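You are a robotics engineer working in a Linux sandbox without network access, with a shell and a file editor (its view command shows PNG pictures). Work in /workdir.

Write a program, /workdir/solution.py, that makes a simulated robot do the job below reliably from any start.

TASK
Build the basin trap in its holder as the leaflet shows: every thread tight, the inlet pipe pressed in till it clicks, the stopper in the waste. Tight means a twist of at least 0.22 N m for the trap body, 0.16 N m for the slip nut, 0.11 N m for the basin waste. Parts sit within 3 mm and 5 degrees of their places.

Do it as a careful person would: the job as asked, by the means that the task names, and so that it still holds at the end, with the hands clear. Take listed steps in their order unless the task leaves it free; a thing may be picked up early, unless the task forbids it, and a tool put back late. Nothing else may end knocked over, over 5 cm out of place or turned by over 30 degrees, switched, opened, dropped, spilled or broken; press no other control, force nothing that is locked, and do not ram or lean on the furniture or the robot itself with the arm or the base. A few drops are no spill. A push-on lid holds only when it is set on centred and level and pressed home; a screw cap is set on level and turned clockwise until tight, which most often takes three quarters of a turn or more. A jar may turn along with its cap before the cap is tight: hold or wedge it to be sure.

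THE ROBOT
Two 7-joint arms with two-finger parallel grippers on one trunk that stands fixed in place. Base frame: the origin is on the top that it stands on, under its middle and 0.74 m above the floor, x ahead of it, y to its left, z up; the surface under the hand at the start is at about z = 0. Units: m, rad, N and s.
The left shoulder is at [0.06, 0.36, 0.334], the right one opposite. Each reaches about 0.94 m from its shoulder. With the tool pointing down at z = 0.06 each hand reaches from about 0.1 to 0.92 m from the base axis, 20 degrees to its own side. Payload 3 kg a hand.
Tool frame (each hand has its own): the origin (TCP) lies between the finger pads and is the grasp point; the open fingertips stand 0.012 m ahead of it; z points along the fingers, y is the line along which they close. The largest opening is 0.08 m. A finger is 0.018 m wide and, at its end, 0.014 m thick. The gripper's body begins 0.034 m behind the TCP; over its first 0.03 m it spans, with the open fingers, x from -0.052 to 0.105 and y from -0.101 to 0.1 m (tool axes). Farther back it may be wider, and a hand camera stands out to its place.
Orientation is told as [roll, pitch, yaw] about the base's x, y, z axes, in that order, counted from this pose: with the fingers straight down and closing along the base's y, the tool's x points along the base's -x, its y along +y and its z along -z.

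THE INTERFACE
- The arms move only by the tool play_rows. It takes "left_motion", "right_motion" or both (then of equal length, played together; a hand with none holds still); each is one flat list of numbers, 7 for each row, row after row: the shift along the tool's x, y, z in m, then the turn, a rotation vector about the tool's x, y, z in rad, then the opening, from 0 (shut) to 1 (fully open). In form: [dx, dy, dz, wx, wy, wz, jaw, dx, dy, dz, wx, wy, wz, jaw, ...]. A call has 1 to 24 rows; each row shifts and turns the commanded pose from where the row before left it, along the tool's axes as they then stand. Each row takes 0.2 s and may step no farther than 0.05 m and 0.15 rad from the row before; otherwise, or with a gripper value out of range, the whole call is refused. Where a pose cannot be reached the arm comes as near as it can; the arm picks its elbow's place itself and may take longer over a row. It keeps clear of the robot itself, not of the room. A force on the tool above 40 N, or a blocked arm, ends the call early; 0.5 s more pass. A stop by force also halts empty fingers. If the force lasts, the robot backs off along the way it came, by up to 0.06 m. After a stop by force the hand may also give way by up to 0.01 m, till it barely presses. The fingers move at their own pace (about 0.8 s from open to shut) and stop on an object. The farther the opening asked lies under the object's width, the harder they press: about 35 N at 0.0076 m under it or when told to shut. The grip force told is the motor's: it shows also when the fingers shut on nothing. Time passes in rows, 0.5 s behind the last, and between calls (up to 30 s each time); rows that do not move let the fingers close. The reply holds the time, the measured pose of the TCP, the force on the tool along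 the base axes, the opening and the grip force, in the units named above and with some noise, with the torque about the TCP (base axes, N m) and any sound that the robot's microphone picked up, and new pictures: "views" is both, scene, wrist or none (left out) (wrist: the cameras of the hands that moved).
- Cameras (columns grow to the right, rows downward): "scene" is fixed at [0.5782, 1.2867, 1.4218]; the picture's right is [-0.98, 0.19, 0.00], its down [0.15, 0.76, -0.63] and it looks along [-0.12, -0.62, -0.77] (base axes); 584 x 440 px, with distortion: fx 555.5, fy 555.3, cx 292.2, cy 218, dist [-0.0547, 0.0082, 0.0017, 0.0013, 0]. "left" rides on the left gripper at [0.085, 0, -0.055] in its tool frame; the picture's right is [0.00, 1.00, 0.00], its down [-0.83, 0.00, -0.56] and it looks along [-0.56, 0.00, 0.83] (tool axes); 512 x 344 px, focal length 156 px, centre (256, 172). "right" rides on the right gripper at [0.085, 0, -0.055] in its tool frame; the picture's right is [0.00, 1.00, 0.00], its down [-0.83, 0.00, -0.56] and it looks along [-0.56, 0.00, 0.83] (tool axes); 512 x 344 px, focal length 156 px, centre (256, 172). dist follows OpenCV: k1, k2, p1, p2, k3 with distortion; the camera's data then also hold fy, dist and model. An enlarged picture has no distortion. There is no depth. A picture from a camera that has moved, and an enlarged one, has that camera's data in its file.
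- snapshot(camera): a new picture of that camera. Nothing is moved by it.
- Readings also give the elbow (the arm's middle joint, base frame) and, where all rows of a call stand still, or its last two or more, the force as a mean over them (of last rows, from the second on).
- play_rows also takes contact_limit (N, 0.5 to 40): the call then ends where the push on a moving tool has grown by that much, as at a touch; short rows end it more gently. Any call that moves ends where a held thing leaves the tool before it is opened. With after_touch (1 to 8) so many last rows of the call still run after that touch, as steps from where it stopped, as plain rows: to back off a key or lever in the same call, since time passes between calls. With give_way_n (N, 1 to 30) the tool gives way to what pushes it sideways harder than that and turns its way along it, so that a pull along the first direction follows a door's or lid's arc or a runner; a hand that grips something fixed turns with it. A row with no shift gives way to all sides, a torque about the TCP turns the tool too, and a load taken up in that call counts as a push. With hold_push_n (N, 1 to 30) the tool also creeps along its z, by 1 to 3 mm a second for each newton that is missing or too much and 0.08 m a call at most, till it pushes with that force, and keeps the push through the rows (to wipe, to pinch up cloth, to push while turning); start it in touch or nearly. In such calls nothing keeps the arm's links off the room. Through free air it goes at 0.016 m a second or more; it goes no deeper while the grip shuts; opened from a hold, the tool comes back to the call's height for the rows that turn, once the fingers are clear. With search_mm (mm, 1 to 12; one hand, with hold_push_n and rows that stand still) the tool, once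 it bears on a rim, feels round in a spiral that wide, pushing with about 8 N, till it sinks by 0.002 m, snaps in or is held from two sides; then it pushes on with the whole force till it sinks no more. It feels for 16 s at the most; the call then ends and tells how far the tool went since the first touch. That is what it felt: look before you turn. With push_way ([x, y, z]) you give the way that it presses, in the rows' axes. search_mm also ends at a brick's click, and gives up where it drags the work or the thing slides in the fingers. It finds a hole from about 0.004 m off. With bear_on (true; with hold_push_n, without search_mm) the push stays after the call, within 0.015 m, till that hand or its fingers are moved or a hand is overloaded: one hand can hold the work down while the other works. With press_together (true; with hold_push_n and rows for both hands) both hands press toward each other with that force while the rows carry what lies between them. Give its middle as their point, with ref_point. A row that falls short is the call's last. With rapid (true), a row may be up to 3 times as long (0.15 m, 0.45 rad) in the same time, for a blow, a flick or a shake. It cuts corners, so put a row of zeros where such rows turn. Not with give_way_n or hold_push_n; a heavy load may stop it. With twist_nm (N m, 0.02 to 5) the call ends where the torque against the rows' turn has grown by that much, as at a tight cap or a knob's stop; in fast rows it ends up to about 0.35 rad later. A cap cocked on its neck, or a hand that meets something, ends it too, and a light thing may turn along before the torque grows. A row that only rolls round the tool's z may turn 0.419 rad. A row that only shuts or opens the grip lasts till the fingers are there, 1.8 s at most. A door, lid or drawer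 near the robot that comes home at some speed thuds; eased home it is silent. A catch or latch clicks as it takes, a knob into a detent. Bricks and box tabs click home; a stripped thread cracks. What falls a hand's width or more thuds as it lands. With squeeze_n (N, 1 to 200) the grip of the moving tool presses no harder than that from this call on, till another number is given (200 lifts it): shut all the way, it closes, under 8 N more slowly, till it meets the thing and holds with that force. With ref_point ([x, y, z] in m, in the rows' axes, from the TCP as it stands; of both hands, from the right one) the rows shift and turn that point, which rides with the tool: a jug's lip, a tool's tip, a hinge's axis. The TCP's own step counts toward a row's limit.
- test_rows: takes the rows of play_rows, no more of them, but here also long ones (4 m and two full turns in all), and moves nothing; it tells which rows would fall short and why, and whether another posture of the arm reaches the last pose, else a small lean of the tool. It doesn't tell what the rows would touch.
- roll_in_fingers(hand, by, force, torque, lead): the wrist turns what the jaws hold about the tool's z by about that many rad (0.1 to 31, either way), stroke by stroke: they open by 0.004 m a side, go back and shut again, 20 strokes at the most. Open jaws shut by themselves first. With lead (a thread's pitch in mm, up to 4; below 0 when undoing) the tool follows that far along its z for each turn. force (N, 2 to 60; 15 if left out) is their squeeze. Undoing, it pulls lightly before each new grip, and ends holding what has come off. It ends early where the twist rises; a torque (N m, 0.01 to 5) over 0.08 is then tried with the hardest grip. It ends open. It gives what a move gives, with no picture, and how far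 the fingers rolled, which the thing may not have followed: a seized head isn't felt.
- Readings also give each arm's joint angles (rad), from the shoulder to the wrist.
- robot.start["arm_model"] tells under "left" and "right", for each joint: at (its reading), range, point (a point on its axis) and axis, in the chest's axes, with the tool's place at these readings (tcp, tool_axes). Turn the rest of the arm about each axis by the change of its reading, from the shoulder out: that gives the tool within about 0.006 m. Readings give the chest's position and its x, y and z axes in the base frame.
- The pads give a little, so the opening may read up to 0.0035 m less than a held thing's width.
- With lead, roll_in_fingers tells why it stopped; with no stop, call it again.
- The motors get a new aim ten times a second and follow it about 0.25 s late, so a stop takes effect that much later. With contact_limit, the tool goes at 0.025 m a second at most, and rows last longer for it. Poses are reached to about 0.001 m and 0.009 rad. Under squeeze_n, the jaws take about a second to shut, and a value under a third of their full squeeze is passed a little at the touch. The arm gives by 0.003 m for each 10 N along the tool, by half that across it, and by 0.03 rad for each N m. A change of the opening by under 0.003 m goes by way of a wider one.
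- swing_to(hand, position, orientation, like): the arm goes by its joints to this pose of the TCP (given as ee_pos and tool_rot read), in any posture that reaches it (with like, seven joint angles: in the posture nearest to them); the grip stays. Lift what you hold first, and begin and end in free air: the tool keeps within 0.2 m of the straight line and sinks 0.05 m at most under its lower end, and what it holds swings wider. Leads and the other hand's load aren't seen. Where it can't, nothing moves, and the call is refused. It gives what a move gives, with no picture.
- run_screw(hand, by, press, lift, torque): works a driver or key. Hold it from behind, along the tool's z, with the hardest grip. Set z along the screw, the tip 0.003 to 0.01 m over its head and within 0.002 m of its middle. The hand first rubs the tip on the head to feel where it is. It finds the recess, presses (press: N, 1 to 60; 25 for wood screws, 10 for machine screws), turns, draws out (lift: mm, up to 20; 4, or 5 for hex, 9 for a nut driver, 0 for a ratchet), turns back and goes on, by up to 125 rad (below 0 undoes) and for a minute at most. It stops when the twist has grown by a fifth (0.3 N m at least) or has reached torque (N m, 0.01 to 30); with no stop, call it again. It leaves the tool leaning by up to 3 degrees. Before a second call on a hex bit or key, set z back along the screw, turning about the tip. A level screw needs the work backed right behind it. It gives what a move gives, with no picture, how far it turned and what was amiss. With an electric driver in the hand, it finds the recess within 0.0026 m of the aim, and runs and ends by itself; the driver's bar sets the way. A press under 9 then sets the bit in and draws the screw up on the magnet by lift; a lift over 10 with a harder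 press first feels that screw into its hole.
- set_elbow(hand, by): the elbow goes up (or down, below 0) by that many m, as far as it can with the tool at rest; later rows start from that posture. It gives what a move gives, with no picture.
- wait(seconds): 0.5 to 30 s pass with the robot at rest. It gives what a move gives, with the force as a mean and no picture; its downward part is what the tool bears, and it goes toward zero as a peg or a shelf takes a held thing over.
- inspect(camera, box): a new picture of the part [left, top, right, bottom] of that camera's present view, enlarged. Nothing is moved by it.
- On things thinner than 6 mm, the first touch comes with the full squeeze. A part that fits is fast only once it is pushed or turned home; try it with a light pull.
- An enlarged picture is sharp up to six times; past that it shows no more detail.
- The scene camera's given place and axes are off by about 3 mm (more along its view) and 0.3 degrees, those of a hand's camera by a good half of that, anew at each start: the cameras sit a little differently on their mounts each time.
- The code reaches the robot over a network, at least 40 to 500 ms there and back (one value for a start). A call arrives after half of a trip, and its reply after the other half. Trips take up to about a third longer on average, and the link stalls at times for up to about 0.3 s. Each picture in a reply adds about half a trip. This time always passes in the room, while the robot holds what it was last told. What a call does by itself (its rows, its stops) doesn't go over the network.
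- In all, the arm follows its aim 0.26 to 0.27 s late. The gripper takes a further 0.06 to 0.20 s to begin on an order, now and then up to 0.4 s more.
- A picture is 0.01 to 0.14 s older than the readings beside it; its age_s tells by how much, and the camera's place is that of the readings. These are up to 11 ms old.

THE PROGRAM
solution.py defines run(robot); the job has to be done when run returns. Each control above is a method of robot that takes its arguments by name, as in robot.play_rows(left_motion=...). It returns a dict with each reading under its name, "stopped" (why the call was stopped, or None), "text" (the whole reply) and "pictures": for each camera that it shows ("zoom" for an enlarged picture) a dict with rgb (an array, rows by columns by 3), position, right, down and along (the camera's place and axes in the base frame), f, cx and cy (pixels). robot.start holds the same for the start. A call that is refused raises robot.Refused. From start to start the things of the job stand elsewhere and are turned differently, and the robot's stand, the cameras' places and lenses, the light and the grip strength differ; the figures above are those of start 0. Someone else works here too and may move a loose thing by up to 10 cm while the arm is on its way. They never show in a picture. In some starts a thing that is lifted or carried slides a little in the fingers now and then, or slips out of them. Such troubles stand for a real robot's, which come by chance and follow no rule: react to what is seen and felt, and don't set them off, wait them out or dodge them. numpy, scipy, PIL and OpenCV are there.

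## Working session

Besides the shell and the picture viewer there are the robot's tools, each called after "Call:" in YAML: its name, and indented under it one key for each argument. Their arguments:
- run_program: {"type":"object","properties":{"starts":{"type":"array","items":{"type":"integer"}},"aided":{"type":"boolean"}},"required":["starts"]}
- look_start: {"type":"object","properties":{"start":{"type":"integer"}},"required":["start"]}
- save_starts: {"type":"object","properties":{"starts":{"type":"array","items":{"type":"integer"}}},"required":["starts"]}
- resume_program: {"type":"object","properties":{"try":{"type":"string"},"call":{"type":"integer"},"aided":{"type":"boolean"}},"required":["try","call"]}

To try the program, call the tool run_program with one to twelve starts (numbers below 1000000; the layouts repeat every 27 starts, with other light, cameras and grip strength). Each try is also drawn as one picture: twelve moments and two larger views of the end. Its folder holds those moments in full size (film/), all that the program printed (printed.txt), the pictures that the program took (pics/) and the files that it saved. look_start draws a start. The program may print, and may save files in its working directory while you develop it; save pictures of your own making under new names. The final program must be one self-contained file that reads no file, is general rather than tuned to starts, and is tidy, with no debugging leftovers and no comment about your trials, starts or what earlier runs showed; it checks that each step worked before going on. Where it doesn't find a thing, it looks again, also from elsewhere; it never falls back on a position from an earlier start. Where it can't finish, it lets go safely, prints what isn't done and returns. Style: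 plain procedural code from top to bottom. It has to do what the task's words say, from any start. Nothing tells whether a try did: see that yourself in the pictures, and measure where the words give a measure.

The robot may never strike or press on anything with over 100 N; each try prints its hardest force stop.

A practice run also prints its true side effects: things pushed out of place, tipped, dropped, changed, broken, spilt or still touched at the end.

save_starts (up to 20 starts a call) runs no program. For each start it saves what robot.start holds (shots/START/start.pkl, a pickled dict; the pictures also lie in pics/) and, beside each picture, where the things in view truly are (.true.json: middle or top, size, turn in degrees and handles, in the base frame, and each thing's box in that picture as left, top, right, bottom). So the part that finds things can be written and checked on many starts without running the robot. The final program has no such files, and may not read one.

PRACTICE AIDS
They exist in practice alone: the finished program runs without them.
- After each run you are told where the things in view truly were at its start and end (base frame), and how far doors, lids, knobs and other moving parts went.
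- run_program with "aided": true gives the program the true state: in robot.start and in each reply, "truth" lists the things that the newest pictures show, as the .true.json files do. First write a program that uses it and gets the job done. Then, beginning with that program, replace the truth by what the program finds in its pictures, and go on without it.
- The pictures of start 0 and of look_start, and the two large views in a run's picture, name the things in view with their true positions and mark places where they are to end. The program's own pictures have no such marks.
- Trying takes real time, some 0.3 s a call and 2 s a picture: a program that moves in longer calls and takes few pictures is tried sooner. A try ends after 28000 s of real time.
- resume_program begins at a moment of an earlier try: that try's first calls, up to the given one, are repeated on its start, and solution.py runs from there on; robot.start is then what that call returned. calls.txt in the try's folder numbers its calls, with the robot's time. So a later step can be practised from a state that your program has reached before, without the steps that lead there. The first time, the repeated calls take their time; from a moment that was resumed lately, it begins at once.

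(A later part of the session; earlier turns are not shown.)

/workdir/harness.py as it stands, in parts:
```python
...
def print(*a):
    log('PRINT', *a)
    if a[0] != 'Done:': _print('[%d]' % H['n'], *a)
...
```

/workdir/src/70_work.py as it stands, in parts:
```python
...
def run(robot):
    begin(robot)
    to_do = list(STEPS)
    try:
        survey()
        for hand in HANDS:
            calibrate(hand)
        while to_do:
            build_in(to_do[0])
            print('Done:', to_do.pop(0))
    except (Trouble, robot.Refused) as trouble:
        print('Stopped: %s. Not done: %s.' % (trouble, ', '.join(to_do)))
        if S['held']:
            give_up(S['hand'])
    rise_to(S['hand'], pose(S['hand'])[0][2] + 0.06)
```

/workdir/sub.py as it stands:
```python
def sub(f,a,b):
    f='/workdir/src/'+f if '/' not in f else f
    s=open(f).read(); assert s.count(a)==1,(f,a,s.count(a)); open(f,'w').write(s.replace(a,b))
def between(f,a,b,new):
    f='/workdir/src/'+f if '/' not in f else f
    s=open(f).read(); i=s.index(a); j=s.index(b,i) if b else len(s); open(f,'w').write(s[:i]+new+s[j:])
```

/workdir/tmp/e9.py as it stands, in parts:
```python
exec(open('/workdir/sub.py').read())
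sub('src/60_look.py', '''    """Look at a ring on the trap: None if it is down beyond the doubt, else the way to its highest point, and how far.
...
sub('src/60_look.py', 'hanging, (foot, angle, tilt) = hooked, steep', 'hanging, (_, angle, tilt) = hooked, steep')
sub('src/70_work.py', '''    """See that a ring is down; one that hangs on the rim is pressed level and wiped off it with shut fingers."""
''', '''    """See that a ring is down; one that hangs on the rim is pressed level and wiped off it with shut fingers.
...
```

```bash
cd /workdir; cat src/47_find.py; sed -n 1,196p src/50_plan.py
```

```text
# ---------------------------------------------------------------- finding things on the table

MAP_CORNER, MAP_STEP, MAP_SIZE = np.array([-0.15, -0.6]), 0.0015, (800, 1000)


def map_points(every):
    x, y = np.meshgrid(np.arange(0, MAP_SIZE[0], every), np.arange(0, MAP_SIZE[1], every))
    return np.dstack([np.dstack([x, y]) * MAP_STEP + MAP_CORNER, 0 * x])


def table_map(views):
    """Views from one place, the widest first, laid out on the table's plane."""
    points, eye = map_points(1), camera(views[0])[0]
    rgb, seen = np.zeros(points.shape, np.float32), np.zeros(points.shape[:2], bool)
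    for view in views:
        pixels = project(view, points)
        inside = in_picture(view, pixels)
        rgb[inside], seen = sample(view['rgb'], pixels[inside]), seen | inside
    coarse = map_points(4)
    hidden = hidden_by_robot(views[0], coarse.reshape(-1, 3)).reshape(coarse.shape[:2])
    seen &= cv2.resize(hidden.astype(np.float32), MAP_SIZE) < 0.5
    seen &= np.linalg.norm(points[..., :2] - eye[:2], axis=-1) < 2.2 * eye[2]
    near = rgb[seen & (np.linalg.norm(points[..., :2] - [0.3, 0.1], axis=-1) < 0.5)][::7]
    blueness = (near[:, 2] - near[:, 0]) / (near.sum(1) + 12)
    table = np.median(near[blueness >= np.percentile(blueness, 85) - 0.06], axis=0)
    balance = S['balance'].setdefault(views[0]['hand'], np.float32(TABLE_COLOUR / table))
    return dict(colour_classes(cv2.GaussianBlur(rgb, (0, 0), 0.6) * balance), eye=eye, seen=np.float32(seen),
                views=views)


def on_map(chart, layer, points):
    """A layer's values where the camera sees these points in space."""
    eye = chart['eye']
    scale = eye[2] / np.maximum(eye[2] - points[..., 2:], 1e-3)
    return sample(chart[layer], (eye[:2] + (points[..., :2] - eye[:2]) * scale - MAP_CORNER) / MAP_STEP)


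def mask_solids(chart):
    """Mark as unseen what lies behind the leaflet or the trap, or beyond the table."""
    coarse, eye = map_points(4), chart['eye']
    hidden = np.zeros(coarse.shape[:2], bool)
    for height in np.arange(0, min(LEAFLET_HEIGHT, eye[2]), 0.01):
        points = coarse + (eye - coarse) * height / eye[2]
        if 'leaflet' in S['solids']:
            planes = S['solids']['leaflet']
            hidden |= (points @ planes[:, :3].T - planes[:, 3]).max(-1) < 0.003
        if S['built'] and height < trap_top():
            hidden |= np.linalg.norm(points[..., :2] - S['holder'][:2], axis=-1) < 0.031
    if S['table'] is not None:
        hidden |= (coarse @ S['table'][:, :3].T - S['table'][:, 3]).max(-1) > 0
    chart['seen'] *= cv2.resize(hidden.astype(np.float32), MAP_SIZE) < 0.5


def placed(local, poses):
    """Points of a thing in the base frame, for rows of its x, y and yaw."""
    along = heading(poses[:, 2:3])
    return (poses[:, None] * [1, 1, 0] + local[:, :1] * along + local[:, 1:2] * np.cross(UP, along)
            + local[:, 2:] * UP)


def find_flat_thing(charts, colour, inside, outside, filling, yaws, coarse):
    """The x, y and yaw at which points inside a border have the colour and points outside it the table's."""
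    def score(poses, spread):
        total = weight = filled = room = 0
        for chart in charts:
            inner, outer = placed(inside(spread), poses), placed(outside(spread), poses)
            seen = on_map(chart, 'seen', inner) * on_map(chart, 'seen', outer)
            total = total + (seen * on_map(chart, colour, inner) * on_map(chart, 'table', outer)).sum(1)
            weight = weight + seen.sum(1)
            middle = placed(filling, poses)
            seen = on_map(chart, 'seen', middle)
            filled, room = filled + (seen * on_map(chart, colour, middle)).sum(1), room + seen.sum(1)
        return total / (weight + 0.2 * len(inside(spread))) * filled / (room + 1)

    spots = map_points(int(coarse / MAP_STEP)).reshape(-1, 3)
    spots = spots[np.max([on_map(chart, 'seen', spots) * on_map(chart, colour, spots) for chart in charts], 0) > 0.3]
    spots = spots[np.linalg.norm(spots, axis=1) < 0.85]
    if not len(spots):
        return np.zeros(3), 0.0
    scores = np.array([score(spots + yaw * UP, coarse) for yaw in yaws])
    turn, spot = np.unravel_index(scores.argmax(), scores.shape)
    best, steps = spots[spot] + yaws[turn] * UP, np.array([coarse, coarse, yaws[1] - yaws[0]])
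    grid = np.mgrid[-4:5, -4:5, -4:5].reshape(3, -1).T / 4
    for share in (1.5, 0.7, 0.3):
        poses = best + grid * steps * share
        scores = score(poses, max(0.004, coarse * share / 3))
        top = scores > 0.98 * scores.max()
        best = poses[top].mean(0) if top.any() else best
    return best, scores.max()


def find_slab(charts, colour, size):
    """The place of a rectangular slab."""
    side = np.linspace(-0.8, 0.8, 6)
    border = np.array([(s, e) for e in (-1, 1) for s in side] + [(e, s) for e in (-1, 1) for s in side])
    outward = np.pad(np.trunc(border), ((0, 0), (0, 1)))
    border = np.column_stack([border * size[:2], np.full(len(border), size[2] / 2)])
    return find_flat_thing(charts, colour, lambda spread: border - spread * outward,
                           lambda spread: border + (spread + 0.003) * outward, border * [0.5, 0.6, 2],
                           np.radians(np.arange(0, 180, 7.5)), 0.009)


def find_leaflet(charts):
    """The leaflet's faces as planes; its pose is that of the middle of its foot, with y to the back."""
    half, slope = LEAFLET_WIDTH / 2, unit(np.array([0, LEAFLET_LEAN, LEAFLET_HEIGHT]))
    across, rise = np.eye(3)[0], np.linspace(0.01, 0.16, 5)
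    border = np.array([x * across for x in np.linspace(-0.9, 0.9, 10) * half]
                      + [e * half * across + r * slope for e in (-1, 1) for r in rise])
    inward = np.array([slope] * 10 + [across] * 5 + [-across] * 5)
    outward = np.array([[0, -1, 0]] * 10 + [-across] * 5 + [across] * 5)
    filling = np.array([x * half * across + r * slope for x in (-.8, -.3, .3, .8) for r in (0.04, 0.12, 0.2)])
    shifted = np.array([0, -0.02, 0])
    place, score = find_flat_thing(charts, 'pale', lambda spread: border + spread * inward + shifted,
                                   lambda spread: border + spread * outward + shifted, filling + shifted,
                                   np.radians(np.arange(0, 360, 7.5)), 0.024)
    x = heading(place[2])
    y, foot = np.cross(UP, x), placed(shifted[None], place[None])[0, 0]
    front = slope[1] * UP - slope[2] * y
    return np.array([[*x, x @ foot + half], [*-x, half - x @ foot], [*y, y @ foot + LEAFLET_DEPTH],
                     [*UP, LEAFLET_HEIGHT], [*front, front @ foot]]), score


def find_table(charts):
    """The table's edges as outward normals and distances, the far one first; they are square with the holder."""
    across = heading(S['holder'][2] + np.pi / 2)
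    away = across * np.sign(across @ S['solids']['leaflet'][2, :3])
    sides = heading(bearing(away) + np.arange(4) * np.pi / 2)
    points = map_points(4)
    table = np.max([on_map(chart, 'seen', points) * on_map(chart, 'table', points) for chart in charts], 0) > 0.8
    table = cv2.morphologyEx(table.astype(np.uint8), cv2.MORPH_OPEN, np.ones((5, 5))) > 0
    return np.column_stack([sides, np.percentile(points[table] @ sides.T, 99.8, axis=0)])


def outline_score(chart, name, feet):
    """How well an upright part with its foot at these places matches its colour's outline, and how much is seen."""
    part, eye, corners = PARTS[name], chart['eye'], PARTS[name]['hull']
    around = heading(np.linspace(0, 2 * np.pi, 20, endpoint=False))[:, :2]
    scale = eye[2] / (eye[2] - feet[:, 2:] - corners[:, 1])
    reach = ((feet[:, :2] - eye[:2]) @ around.T)[..., None] + corners[:, 0]
    outermost = (reach * scale[:, None]).argmax(-1)
    scale = np.take_along_axis(scale, outermost, 1)[..., None]
    border = eye[:2] + (feet[:, None, :2] - eye[:2] + corners[outermost, :1] * around) * scale

    def layer(kind, outward):
        return sample(chart[kind], (border + outward * around - MAP_CORNER) / MAP_STEP)

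    seen = layer('seen', 0.003) * layer('seen', -0.003)
    match = layer(part['colour'], -0.0022) * (1 - layer(part['colour'], 0.003))
    return (seen * match).mean(1), seen.mean(1)


def rest_height(name, places):
    """How high the foot of a part lies at these places: seals rest on the ribs of their board."""
    if name not in SEALS or S['board'] is None:
        return np.zeros(len(places))
    along = heading(S['board'][2])[:2]
    local = (places[:, :2] - S['board'][:2]) @ np.array([along, [-along[1], along[0]]]).T
    return np.where((np.abs(local) < BOARD[:2]).all(1), RIB_TOP, 0.0)


def stands_level(name):
    """Whether a part stands upright on the table, or a seal on its rib."""
    thing = S['things'][name]
    return thing['axes'][2, 2] > 0.997 and abs(thing['foot'][2] - rest_height(name, thing['foot'][None])[0]) < 0.004


def outline_candidates(charts, name, count=4):
    """The few places where a part's outline fits best."""
    part, feet = PARTS[name], map_points(2)
    near = np.zeros(feet.shape[:2], np.float32)
    for chart in charts:
        size = int(2 * part['radius'] / MAP_STEP) | 1
        chart['near'] = cv2.blur(chart[part['colour']] * chart['seen'], (size, size))
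        near = np.maximum(near, on_map(chart, 'near', feet + part['height'] / 2 * UP))
    likely = (near > (0.08 if name in SEALS else 0.25)) & (np.linalg.norm(feet, axis=-1) < 0.95)
    if not likely.any():
        return []
    feet[likely, 2] = rest_height(name, feet[likely])
    match, weight = np.zeros_like(near), np.zeros_like(near)
    for chart in charts:
        one = np.zeros_like(near)
        one[likely], seen = outline_score(chart, name, feet[likely])
        match += (one + cv2.dilate(one, np.ones((3, 3)))) / 2
        weight[likely] += seen
    score, found = match * likely / np.maximum(weight + 0.1, 0.8), []
    while len(found) < count and score.max() > 0.15:
        best = np.unravel_index(score.argmax(), score.shape)
        found.append((feet[best].copy(), float(score[best])))
        score[np.linalg.norm(feet[..., :2] - feet[best][:2], axis=-1) < 0.03] = 0
    return found


def stray_patches(chart, name):
    """The middles of the few largest patches of a part's colour that no known thing accounts for."""
    part, points, eye, view = PARTS[name], map_points(2).reshape(-1, 3), chart['eye'], chart['views'][0]
    colour = on_map(chart, part['colour'], points) * (1 - on_map(chart, 'wood', points))
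    points = points[colour * on_map(chart, 'seen', points) > 0.4]
    points = points[sample(np.float32(clear_of_others(view, name, eye * [1, 1, 0])), project(view, points)) > 0.9]
    size, patches = np.hypot(part['radius'], part['height'] / 2) + 0.008, []
    while len(patches) < 4 and len(points) > 8:
        near = np.linalg.norm(points[::len(points) // 500 + 1, None] - points, axis=-1) < size
        middle = points[near[near.sum(1).argmax()]].mean(0)
        patches.append(middle + (eye - middle) * min(part['radius'], part['height'] / 2) / eye[2])
        points = points[np.linalg.norm(points - middle, axis=1) > size]
    return patches


def sharpest_views(charts, point):
    """Of each chart that sees a point, the view that shows it best."""
    return [max(chart['views'], key=lambda view: (in_picture(view, project(view, point), 30), view['f']))
            for chart in charts if on_map(chart, 'seen', point) > 0.5]


def find_parts(charts, names):
    """Give each of these parts the free place at which its outline and its edges fit best, if there is one."""
    found = []
    for name in names:
        for foot, score in outline_candidates(charts, name):
            views, fits = sharpest_views(charts, foot + PARTS[name]['height'] / 2 * UP), []
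            for view in views:
                near = seek([view], name, foot, np.eye(3), (0.008, 0.008, 0))[0]
                fits.append(fit([view], name, near, np.eye(3), [0.003, 0.003], (3, 3)))
            if fits:
                found.append((score + np.mean([one[3] for one in fits]), name, max(fits, key=lambda one: one[3])[0],
                              views))
    for score, name, foot, views in sorted(found, key=lambda one: -one[0]):
        taken = any(np.linalg.norm(thing['foot'][:2] - foot[:2]) < 0.03 for thing in S['things'].values())
        if score > 1.0 and name not in S['things'] and not taken:
            S['things'][name] = dict(foot=foot, axes=np.eye(3))
            if name == 'trap body':
                best_turn(views, name, outlet_lines, np.pi)


# ---------------------------------------------------------------- planning

def obstacles():
    """Upright cylinders that stand for the things on the table: name, then x, y, radius and top."""
    found = []
    if S['holder'] is not None:
        found += [('holder', (*S['holder'][:2], 0.078, 0.012)), ('holder', (*S['holder'][:2], 0.04, HOLDER_TOP))]
    if S['board'] is not None:
        along = heading(S['board'][2])[:2]
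        found += [('board', (*(S['board'][:2] + s * along), 0.048, RIB_TOP)) for s in np.linspace(-0.08, 0.08, 5)]
    for name, thing in S['things'].items():
        if name != S['held']:
            part, axis = PARTS[name], thing['axes'][:, 2]
            middle, lean = thing['foot'] + axis * part['height'] / 2, np.hypot(*axis[:2])
            top = middle[2] + abs(axis[2]) * part['height'] / 2 + lean * part['radius']
            found.append((name, (*middle[:2], np.hypot(part['radius'], lean * part['height'] / 2), top)))
            if name == 'trap body':
                outlet = thing['foot'] + thing['axes'] @ [0.038, 0, OUTLET_HEIGHT]
                found.append(('outlet', (*outlet[:2], 0.026, outlet[2] + OUTLET[1, 2])))
    return found


def trap_top():
    return max([HOLDER_TOP] + [S['things'][name]['foot'][2] + PARTS[name]['height'] for name in S['built']])


def free_spots(near):
    """Some places on the table before the robot that have room all round, the best first."""
    spots, best = map_points(10).reshape(-1, 3), []
    posts = [cylinder[:3] for _, cylinder in obstacles()] + [(x, y, 0.15) for x, y, _ in [*SHOULDERS, 0 * UP]]
    room = np.min([np.hypot(spots[:, 0] - x, spots[:, 1] - y) - radius for x, y, radius in posts]
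                  + [(spots @ planes[:, :3].T - planes[:, 3]).max(1) - 0.08 for planes in S['solids'].values()]
                  + [(S['table'][:, 3] - spots @ S['table'][:, :3].T).min(1), spots[:, 0] - 0.1,
                     0.78 - np.linalg.norm(spots, axis=1)], 0)
    order = np.argsort(np.linalg.norm(spots - near, axis=1) + 6 * np.maximum(0.11 - room, 0))
    for spot in spots[order[room[order] > 0.06]]:
        if len(best) < 10 and all(np.linalg.norm(spot - other) > 0.055 for other in best):
            best.append(spot)
    return best


def plan_column(hand, low, rise, axes, opening, skip=(), way=UP, tries=6):
    """The ways, best first, in which a tool with any of these axes can draw back from its low place."""
    index, q = postures(hand, low, axes, tries)
    if not len(q):
        return []
    low, way = (np.broadcast_to(vectors, (len(axes), 3))[index] for vectors in (low, way))
    axes, track, gap, good = axes[index], [], np.ones(len(q)), np.ones(len(q), bool)
    for distance in np.linspace(0, rise, int(rise / 0.03) + 2):
        q, done = inverse(hand, low + distance * way, axes, q, rounds=8)
        track.append(q)
        gap, good = np.minimum(gap, clearance(hand, q, opening, skip=skip, alone=True)), good & done
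    cost = (np.maximum(awkwardness(hand, track[0]), awkwardness(hand, q)) + 1000 * np.maximum(0.04 - gap, 0) ** 2
            + 0.015 / (np.clip(gap, 0, 0.04) + 0.002))
    return [dict(hand=hand, cost=cost[i], index=index[i], axes=axes[i], way=way[i], track=np.array(track)[:, i],
                 opening=opening) for i in np.argsort(cost) if good[i] and gap[i] > 0]


def cheapest(plans, what):
    if not plans:
        raise Trouble('no arm can reach ' + what)
    return min(plans, key=lambda plan: plan['cost'])


def nearest_plan(plans, what):
    """The best of the plans, counting how far their arms have to swing."""
    return cheapest([dict(plan, cost=plan['cost'] + 0.07 * np.abs(plan['track'][-1] - joints(plan['hand'])).max())
                     for plan in plans], what)


def wide_opening(name):
    """An opening that clears a part where it is gripped."""
    return 2 * PARTS[name]['radius'] + 0.011 if name in SEALS else min(STEPS[name]['width'] + 0.025, FULL_OPENING)


def finger_depth(axes):
    """How far below the TCP the lowest corner of a fingertip lies."""
    return FINGER_WIDTH / 2 * abs(axes[2, 0]) - FINGERTIP * axes[2, 2]


def above_table(place, axes):
    """Whether the gripper's body clears the table in this pose."""
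    return place[2] + (HAND_BALLS[:, :3] @ axes[2] - HAND_BALLS[:, 3]).min() > 0.005


def placing_axes(name, hold, free=False):
    """Tool axes that stand a held part upright, and turned as the holder or the leaflet asks unless free."""
    tilt = np.cross(hold[1][:, 2], -UP)
    size = np.arctan2(np.linalg.norm(tilt), -hold[1][2, 2])
    level = turned(unit(tilt) * size) if size > 0.03 else np.eye(3)
    front, yaws = TOOL_DOWN @ level @ hold[1][:, 0], YAWS
    if name == 'trap cup' and not free:
        yaws = S['holder'][2] + np.arange(6) * np.pi / 3 - bearing(front)
    if name == 'trap body' and not free:
        yaws = np.array([bearing(S['table'][3]) + TURN_TO_TIGHT - bearing(front)])
    return tool_axes(yaws) @ level


def plan_over_trap(hand, name, foot_in_hand, axes):
    """Ways, best first, to lower a held part from above the trap to its place; a thread wants room in the wrist."""
    rest = np.append(S['holder'][:2], trap_top() if name in SEALS else STEPS[name]['seat'])
    plans = plan_column(hand, rest - axes @ foot_in_hand, trap_top() + (0.03 if name in SEALS else 0.022) - rest[2],
                        axes, wide_opening(name), S['built'] + ['holder', 'outlet'])
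    for plan in plans if STEPS[name]['twist'] else []:
        plan['cost'] += 0.15 * (plan['track'][0, 6] - S['arm'][hand]['range'][6].mean()) ** 2
    return sorted(plans, key=lambda plan: plan['cost'])


def plan_set_down(hand):
    """A way to set the held part on a free spot: upright, else so that it tips upright, else lying."""
    name, (foot_in_hand, axes_in_hand) = S['held'], S['hold']
    part, spots = PARTS[name], free_spots(S['things'][name]['foot'] * [1, 1, 0])
    upright, lean = placing_axes(name, S['hold'], free=True), np.arctan2(axes_in_hand[0, 2], -axes_in_hand[2, 2])
    choices = [(share * part['tipping'], gap) for gap in (0, 0.014) for share in (0, 0.3, 0.6, 0.85)]
    for tilt, gap in choices + sorted((lying + more, 0) for lying in part['lying'] for more in (0, 0.25, 0.5)):
        axes = upright @ turned([0, -np.copysign(tilt, lean), 0])
        feet = -part['height'] / 2 * axes @ axes_in_hand[:, 2]
        feet[:, 2] = foot_height(name, axes[0] @ axes_in_hand) + gap
        if above_table(feet[0] - axes[0] @ foot_in_hand, axes[0]):
            plans = [dict(plan, cost=plan['cost'] + 0.25 * rank, foot=spot + feet[plan['index']], tilt=tilt, gap=gap)
                     for rank, spot in enumerate(spots)
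                     for plan in plan_column(hand, spot + feet - axes @ foot_in_hand, 0.07, axes, FULL_OPENING)]
            if plans:
                return nearest_plan(plans, 'the table')
    raise Trouble('there is no room to set the %s down' % name)


def level_grasps(name):
    """Ways to grip a part that stands level: tool axes, the TCP as seen from the part's foot, and a cost."""
    grip, on_rib = STEPS[name]['grip'], S['things'][name]['foot'][2] > RIB_TOP / 2
    choices = [(S['board'][2] + np.add.outer([np.pi / 2, -np.pi / 2], np.multiply(shares, ASLANT[name])).ravel(),
                grip, cost) for shares, cost in (([0, -0.3, 0.3], 0), ([-0.65, 0.65], 1), ([-1, 1], 2)) if on_rib]
    choices += [(YAWS + between * YAWS[1], max(grip, FINGERTIP + 0.001), 12 * on_rib + 9 * abs(between))
                for between in (0, -1 / 3, 1 / 3)]
    for yaws, grip, cost in choices:
        for lean in LEANS:
            axes = tool_axes(yaws) @ turned([0, lean, 0])
            yield axes, (grip + finger_depth(axes[0]) - FINGERTIP) * UP, cost + 4 * (lean != 0) + 2 * abs(lean)


def fallen_grasps(name):
    """The same for a part in any pose: the fingers close across its axis, and lean so that they can stand it up.

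    Where there is no room for that, they take it askew by its middle.
    """
    foot, axis, part = S['things'][name]['foot'], S['things'][name]['axes'][:, 2], PARTS[name]
    height, width = part['height'], 2 * part['radius']
    grip = np.clip(height - 0.034, 0.006, 0.018) if axis[2] < -0.33 else min(STEPS[name]['grip'], height - 0.004)
    for yaw in bearing(axis) + YAWS[::2]:
        skew = np.arcsin(min(abs(heading(yaw + np.pi / 2) @ axis), 0.999))
        span = min((width + FINGER_WIDTH * np.sin(skew)) / np.cos(skew), width * np.cos(skew) + height * np.sin(skew))
        if skew > 0.1 and (span > FULL_OPENING - 0.007 or name in SEALS):
            continue
        for lean in (0, 0.3, -0.3, -0.5, 0.6, 0.8, 1.0):
            axes = tool_axes(yaw) @ turned([0, lean, 0])
            release = np.arctan2(axis @ axes[:, 0], -axis @ axes[:, 2])
            short = max(release - 1.1, -0.65 - release, 0)
            cost = 4 * short + 10 * (short > 0.85 * part['tipping']) + 0.7 * abs(lean) + abs(release)
            offset = (0 if name in SEALS else grip if skew < 0.1 else height / 2) * axis
            offset[2] = max(offset[2], finger_depth(axes) + 0.0015 - (0 if name in SEALS else foot[2]))
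            yield axes[None], offset, cost + 8 * (skew > 0.1) + 4 * skew
            if name not in SEALS and skew < 0.1:
                yield axes[None], offset + 0.006 * UP, cost + 0.5


def plan_grasp(name):
    """The best hand and way to take a part from where it is.

    A part that has fallen or has to be taken aslant is only set aside, unless it is a seal.
    Otherwise the same hand must also be able to set it on the trap.
    """
    thing, level, plans = S['things'][name], stands_level(name), []
    opening = wide_opening(name) if level or name in SEALS else FULL_OPENING
    for axes, offset, cost in sorted((level_grasps if level else fallen_grasps)(name), key=lambda choice: choice[2]):
        if plans and cost > cheapest(plans, name)['cost']:
            break
        if not above_table(thing['foot'] + offset, axes[0]):
            continue
        aside = name not in SEALS and not (level and axes[0, 2, 2] < -0.999)
        own = [name] + (['board'] if level else ['board', 'holder']) * int(name in SEALS and thing['foot'][2] > 0.005)
        own += ['outlet'] * int(name == 'trap body' and (not aside or abs(thing['axes'][2, 2]) < 0.5))
        hold = -offset @ axes[0], axes[0].T @ thing['axes']
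        for hand in HANDS:
            grasps = plan_column(hand, thing['foot'] + offset, foot_height(name, -thing['axes']) + 0.05 - offset[2],
                                 axes, opening, own, unit(UP - axes[:, :, 2]), 6 if level else 12)
            over = [dict(cost=2, track=np.zeros((0, 7)))]
            if grasps and not aside:
                over = plan_over_trap(hand, name, hold[0], placing_axes(name, hold, free=True))
            for plan in grasps if over else []:
                plan['cost'] += cost + over[0]['cost'] + 0.15 * (hand != S['hand'])
                plan['cost'] += outlet_cost(plan, over) if name == 'trap body' and not aside else 0
                plans.append(dict(plan, offset=offset, aside=aside, level=level,
                                  busy=np.vstack([plan['track'][::-1], over[0]['track']])))
    return cheapest(plans, 'the ' + name)
```

```bash
cd /workdir; cat src/60_look.py; cat mk.sh; cat rep.sh
```

```text
# ---------------------------------------------------------------- looking round

SURVEY_POSES = {'left': ([0.42, 0.42, 0.45], -np.pi / 2), 'right': ([0.36, -0.16, 0.45], np.pi / 2)}
SURVEY_BOXES = ([86, 0, 266, 121], [246, 0, 426, 121], [86, 105, 266, 226], [246, 105, 426, 226])
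LOOKOUTS = np.array([(x, y, 0) for x in (0.25, 0.55) for y in (-0.15, 0.15, 0.45)])


def wide_chart(hand):
    return table_map([snapshot(hand)] + [enlarge(hand, box) for box in SURVEY_BOXES])


def find_furniture(charts):
    """Find the leaflet, the holder, the table's edges and the board; tells whether the first two are plain to see."""
    S['solids']['leaflet'], leaflet_score = find_leaflet(charts)
    for chart in charts:
        mask_solids(chart)
    S['holder'], holder_score = find_slab(charts, 'pale', HOLDER_PLATE)
    if leaflet_score < 0.2 or holder_score < 0.5:
        return False
    S['table'] = find_table(charts)
    S['solids']['wall'] = -S['table'][:1]
    for chart in charts:
        mask_solids(chart)
    find_board(charts)
    return True


def find_board(charts):
    board, score = find_slab(charts, 'wood', BOARD)
    if score > 0.3:
        S['board'] = board


def survey():
    """Raise both hands and find everything on the table from there; look again from the side if need be."""
    call('play_rows', **{hand + '_motion': [0, 0, (pose(hand)[0][2] - 0.44) / 6, 0, 0, 0, 1] * 6 for hand in HANDS})
    charts = []
    for aside in ([0, 0, 0], [0.08, -0.1, 0]):
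        for hand, (place, yaw) in SURVEY_POSES.items():
            glide(hand, np.add(place, aside), tool_axes(yaw), stride=0.045)
        charts += [wide_chart(hand) for hand in HANDS]
        if find_furniture(charts):
            break
    else:
        raise Trouble('the holder or the leaflet is not to be seen')
    find_parts(charts, list(STEPS))
    for name in STEPS:
        if name not in S['things']:
            search(name, charts=charts)


def chart_over(spot):
    """A chart of the table round a spot, in a list that is empty if no hand can get above it."""
    for offset in [0 * UP, *(0.1 * heading(YAWS[::6]))]:
        plans = [plan for hand in HANDS
                 for plan in plan_column(hand, spot * [1, 1, 0] + offset + 0.33 * UP, 0, tool_axes(YAWS[::2]), 0.08)]
        if plans:
            break
    else:
        return []
    for plan in plans:
        plan['cost'] += 0.3 * (plan['hand'] != S['hand']) + S['random'].uniform(0, 0.3)
    plan = cheapest(plans, 'a place to look from')
    go_to_start(plan)
    hand, around = plan['hand'], spot * [1, 1, 0] + 0.16 * heading(YAWS)
    chart = table_map([snapshot(hand), close_up(hand, around)])
    mask_solids(chart)
    return [chart]


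def find_fallen(chart, name):
    """Look closely, from where the chart was just made, at each patch that may be the part in any pose."""
    hand, part, best = chart['views'][0]['hand'], PARTS[name], GOOD_FIT
    for middle in stray_patches(chart, name):
        view = close_up(hand, middle + (np.hypot(part['radius'], part['height'] / 2) + 0.03) * heading(YAWS))
        foot, axes, quality = fit_fallen(view, name, middle, 0.02)
        if quality > best:
            S['things'][name], best = dict(foot=foot, axes=axes), quality
            S['fallen'].add(name)
            if name == 'trap body':
                best_turn([view], name, outlet_lines, np.pi)
        if best > SURE_FIT:
            return


def search(name, near=None, charts=()):
    """Look for a part from above: twice round where it was last known, then all over the table."""
    charts = list(charts)
    spots = list(LOOKOUTS) if near is None else [near, near, *sorted(LOOKOUTS, key=lambda s: np.linalg.norm(s - near))]
    for spot in spots:
        for chart in chart_over(spot):
            charts = charts[-3:] + [chart]
            if name in SEALS:
                find_board(charts)
            if name in S['fallen']:
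                find_fallen(chart, name)
            if name not in S['things']:
                find_parts(charts, [name])
            if name not in S['things'] and name not in S['fallen']:
                find_fallen(chart, name)
        if name in S['things']:
            return


def calibrate(hand):
    """Learn from three views of the holder how the hand's camera sits, and where this arm finds the socket."""
    middle, views = np.append(S['holder'][:2], 0), []
    for height in (0.062, 0.1, 0.15):
        plans = plan_column(hand, middle + height * UP, 0.01, tool_axes(YAWS), FULL_OPENING)
        for _ in range(3):
            if plans:
                plan = nearest_plan(plans, 'the holder')
                go_to_start(plan)
                views.append(close_up(hand, middle + 0.065 * heading(YAWS)))
                plans = [one for one in plans if one['axes'][:, 1] @ plan['axes'][:, 1] < 0.3]
        if len(views) >= 3:
            foot, axes, error, quality = fit(views, 'holder', middle, turned(S['holder'][2] * UP),
                                             [0.004, 0.004, 0, 0, 0, 0.03, 0] + [0.003] * 3 + [0.004] * 3,
                                             (24, 16, 10, 6, 4, 3, 3))
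            if quality > GOOD_FIT:
                S['holder'], S['mount error'][hand] = np.append(foot[:2], bearing(axes[:, 0])), error
                S['socket'][hand] = foot
                return
    raise Trouble('the %s camera cannot measure the holder' % hand)


def measure_on_table(hand, name):
    """Measure a part from just above it; tells whether it is there."""
    thing, fallen = S['things'][name], name in S['fallen']
    view = close_up(hand, cage(name, thing['foot'], thing['axes'], 0.03 if name == 'trap body' or fallen else 0.012))
    foot, axes = seek([view], name, thing['foot'], thing['axes'], (0.01, 0.01, 0))[0], thing['axes']
    if fallen:
        foot, axes, quality = fit_fallen(view, name, foot + axes[:, 2] * PARTS[name]['height'] / 2, 0.02,
                                         [(foot, axes), (thing['foot'], axes)])
        thing.update(foot=foot, axes=axes)
        if stands_level(name):
            foot, axes = np.append(foot[:2], rest_height(name, foot[None])), turned(bearing(axes[:, 0]) * UP)
    if stands_level(name):
        thing['foot'], thing['axes'], _, quality = fit([view], name, foot, axes, STANDING)
    if name == 'trap body' and quality > GOOD_FIT:
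        best_turn([view], name, outlet_lines, np.pi)
    return quality > GOOD_FIT


def held_pose(hand):
    """The held part, with its pose brought up to date."""
    (tcp, tool), thing = pose(hand), S['things'][S['held']]
    thing['foot'], thing['axes'] = tcp + tool @ S['hold'][0], tool @ S['hold'][1]
    return thing


def measure_hold(hand, view):
    """Measure how the held part sits in the fingers; if it is not where it was, see where it has slid to."""
    name, thing, (tcp, tool) = S['held'], held_pose(hand), pose(hand)
    pivot = thing['foot'] + thing['axes'][:, 2] * PARTS[name]['height'] / 2 if name in SEALS else tcp
    swings = [turned(lean * tool[:, 1]) for lean in sorted(0.07 * np.arange(-6, 7), key=abs)]
    guesses = [(pivot + swing @ (thing['foot'] - pivot), swing @ thing['axes']) for swing in swings]
    spread = [0.0006, 0.0015, 0.002, 0.015, 0.03, 0, 0.02 if name in SOFT_SEALS else 0.007]
    best = fit_or_seek(view, name, guesses, (0.001, 0.001, 0.012), spread, (pivot, tool), tilt_cost=1.0)
    if best[3] > GOOD_FIT - 0.1:
        thing['foot'], thing['axes'] = best[:2]
        if name == 'trap cup':
            best_turn([view], name, hex_lines, np.pi / 6)
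        if name == 'trap body':
            best_turn([view], name, outlet_lines, 0.3)
        S['hold'] = tool.T @ (thing['foot'] - tcp), tool.T @ thing['axes']


def measure_mouth(hand, view):
    """The middle of the trap's top, and whether the view shows enough of the topmost part to bear it out."""
    if not S['built']:
        return S['socket'][hand] + trap_top() * UP, True
    name = max(S['built'], key=lambda one: STEPS[one]['seat'] + PARTS[one]['height'])
    thing = S['things'][name]
    foot, axes, _, quality = fit_or_seek(view, name, [(thing['foot'], thing['axes'])], (0.003, 0.003, 0),
                                         [0.0015, 0.0015, 0.0005, 0.01, 0.01, 0, 0.007])
    seen = quality > GOOD_FIT - 0.1 and len(seen_lines(view, name, foot, axes)[0]) > 70
    if seen:
        thing['foot'], thing['axes'] = np.append(foot[:2], STEPS[name]['seat']), axes
    return np.append((thing['foot'] + thing['axes'][:, 2] * PARTS[name]['height'])[:2], trap_top()), seen


def measure_on_trap(hand, name):
    """How far above its seat a part stands on the trap, on its highest side; None if it is not to be seen there."""
    thing, seat = S['things'][name], STEPS[name]['seat']
    axes, foot = turned(bearing(thing['axes'][:, 0]) * UP), np.append(thing['foot'][:2], seat + 0.003)
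    view = close_up(hand, cage(name, foot, axes, 0.03 if name == 'trap body' else 0.012))
    guesses = [(seek([view], name, foot, axes, (0.002, 0.002, 0.007))[0], axes), (foot + 0.009 * UP, axes)]
    guesses += [(foot + 0.003 * UP, turned(tilt * way) @ axes) for tilt in (0.15, 0.3) for way in heading(YAWS[::3])]
    foot, axes, _, quality = fit_or_seek(view, name, guesses, (0.005, 0.005, 0.006),
                                         [0.001, 0.001, 0.002, 0.03, 0.03, 0, 0.004])
    if quality < GOOD_FIT - 0.1:
        return None
    thing['foot'], thing['axes'] = np.append(foot[:2], max(foot[2], seat)), axes
    if name == 'trap body':
        best_turn([view], name, outlet_lines, np.pi)
    return foot[2] - seat + PARTS[name]['radius'] * np.hypot(*axes[:2, 2])


def ring_high_side(hand, name, rim, doubt):
    """Look at a ring on the trap: None if it is down beyond the doubt, else the way to its high side and its tilt.

    It may hang on its rim, or be hooked steeply on the top of the trap.
    A neck seal that is part of the way down its pipe counts as down, for the slip nut takes it along.
    """
    seat, top = (np.append(rim[:2], height) for height in (STEPS[name]['seat'], trap_top()))
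    view = close_up(hand, np.vstack([cage(name, foot, np.eye(3), 0.008) for foot in (seat, top + 0.006 * UP)]))
    colour, inner, outer = likeness(view, name), PARTS[name]['outline'][:, 0].min(), PARTS[name]['radius']
    down = best_ring(view, name, colour, [
        (seat + aside + height * UP, 0, 0) for aside in [0 * UP, *(0.001 * heading(YAWS[::4]))]
        for height in ((0, 0.002, 0.005) if name == 'neck seal' else (0,))])[0]
    hanging, (_, angle, tilt) = best_ring(view, name, colour, [
        (rim + (RIMS[name][1] - radius * np.cos(tilt)) * heading(angle) - radius * np.sin(tilt) * UP, angle, tilt)
        for angle in YAWS for tilt in (0.05, 0.2, 0.32, 0.45) for radius in (inner, outer)])
    if max(down, hanging) < 0.6:
        hooked, steep = best_ring(view, name, colour, [
            (top + outer * (height * UP - aside * heading(angle)), angle, tilt) for angle in YAWS
            for tilt in np.arange(0.1, 1.4, 0.12) for aside in np.arange(0, 0.8, 0.15)
            for height in np.arange(-0.45, 0.4, 0.15)])
        if hooked > max(down + 0.15, hanging + 0.15, 0.55):
            hanging, (_, angle, tilt) = hooked, steep
    if max(down, hanging) < 0.45:
        raise Missing('the %s is not on the trap' % name)
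    return None if down > hanging + doubt else (heading(angle), tilt)
#!/bin/bash
# mk.sh [state.pkl] -> dev solution ; mk.sh final -> plain solution
cd /workdir
if [ "$1" = final ]; then cat src/*.py > solution.py; else echo -n "$1" > tmp/resume.txt; cat src/*.py harness.py > solution.py; fi
python3 -c "import ast;ast.parse(open('solution.py').read())"
#!/bin/bash
# rep.sh RUNPREFIX : notable lines of the logs
for d in /workdir/runs/$1*; do echo "=== $d"; grep -nE 'PRINT (Try|Stop|Lett)|SLIP|SHORT|REFUSED|NOT found|search_mm|crack|thud|Traceback|setdown|fallen|ring \[|force on the tool (exc|above)|blocked' $d/log.txt | cut -c1-${2:-170}; done
```

```bash
cd /workdir; echo none > tmp/probe.txt; ls runs/046_start43/state_*tighten*; python3 - <<'E'
exec(open('/workdir/sub.py').read())
sub('70_work.py', "    except (Trouble, robot.Refused) as trouble:\n        print('Stopped", "    except Exception as trouble:\n        print('Stopped")
E
echo "start43" > tmp/probe.txt; ./mk.sh runs/046_start43/state_338_tighten_waste_.pkl; sed -n 336,340p runs/046_start43/calls.txt | cut -c1-150
```

```text
runs/046_start43/state_338_tighten_waste_.pkl
runs/046_start43/state_462_tighten_waste_.pkl
336 702.2 s play_rows
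337 703.4 s play_rows
338 704.5 s play_rows
339 708.7 s swing_to
340 710.5 s swing_to
```

Call:
resume_program:
  try: "046_start43"
  call: 338
  aided: true

```text
start 43: the program ran to its end; ended at 941 s after 123 calls; force stops 0; side effects: none; picture: runs/047_start43/film.png
truly, at the start (base frame, m): trap cup middle [0.438, 0.201, 0.026], turned -157.0 degrees; hair catcher middle [0.477, -0.026, 0.026], turned -146.0 degrees; cup seal middle [0.308, 0.24, 0.02], turned -118.0 degrees; dip pipe middle [0.265, -0.078, 0.055], turned 121.0 degrees; neck seal middle [0.273, 0.173, 0.021], turned -118.0 degrees; waste washer middle [0.241, 0.111, 0.02], turned -118.0 degrees; waste stopper middle [0.134, 0.03, 0.014], turned 46.0 degrees; trap body middle [0.457, 0.061, 0.037], turned 4.0 degrees; slip nut middle [0.156, -0.066, 0.012], turned -168.0 degrees; inlet pipe middle [0.378, -0.105, 0.024], turned -139.0 degrees; basin waste middle [0.37, -0.276, 0.019], turned -113.0 degrees; trap leaflet middle [0.637, -0.022, 0.133], turned -87.0 degrees; seal board middle [0.276, 0.178, 0.009], turned -118.0 degrees
truly, at the end (base frame, m): trap cup middle [0.34, 0.05, 0.036], turned -153.0 degrees; hair catcher middle [0.339, 0.05, 0.049], turned 177.0 degrees; cup seal middle [0.34, 0.05, 0.052], turned -66.0 degrees; dip pipe middle [0.34, 0.05, 0.095], turned -50.0 degrees; neck seal middle [0.34, 0.05, 0.134], turned 40.0 degrees; waste stopper middle [0.34, 0.05, 0.215], turned 0.0 degrees; trap body middle [0.327, 0.049, 0.091], turned -175.0 degrees; slip nut middle [0.34, 0.05, 0.13], turned 104.0 degrees; inlet pipe middle [0.34, 0.05, 0.158], turned 50.0 degrees; basin waste middle [0.34, 0.05, 0.191], turned -155.0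 degrees; seal board middle [0.276, 0.178, 0.009], turned -118.0 degrees; trap leaflet middle [0.637, -0.022, 0.133], turned -87.0 degrees
calls 461 time 941.2
```

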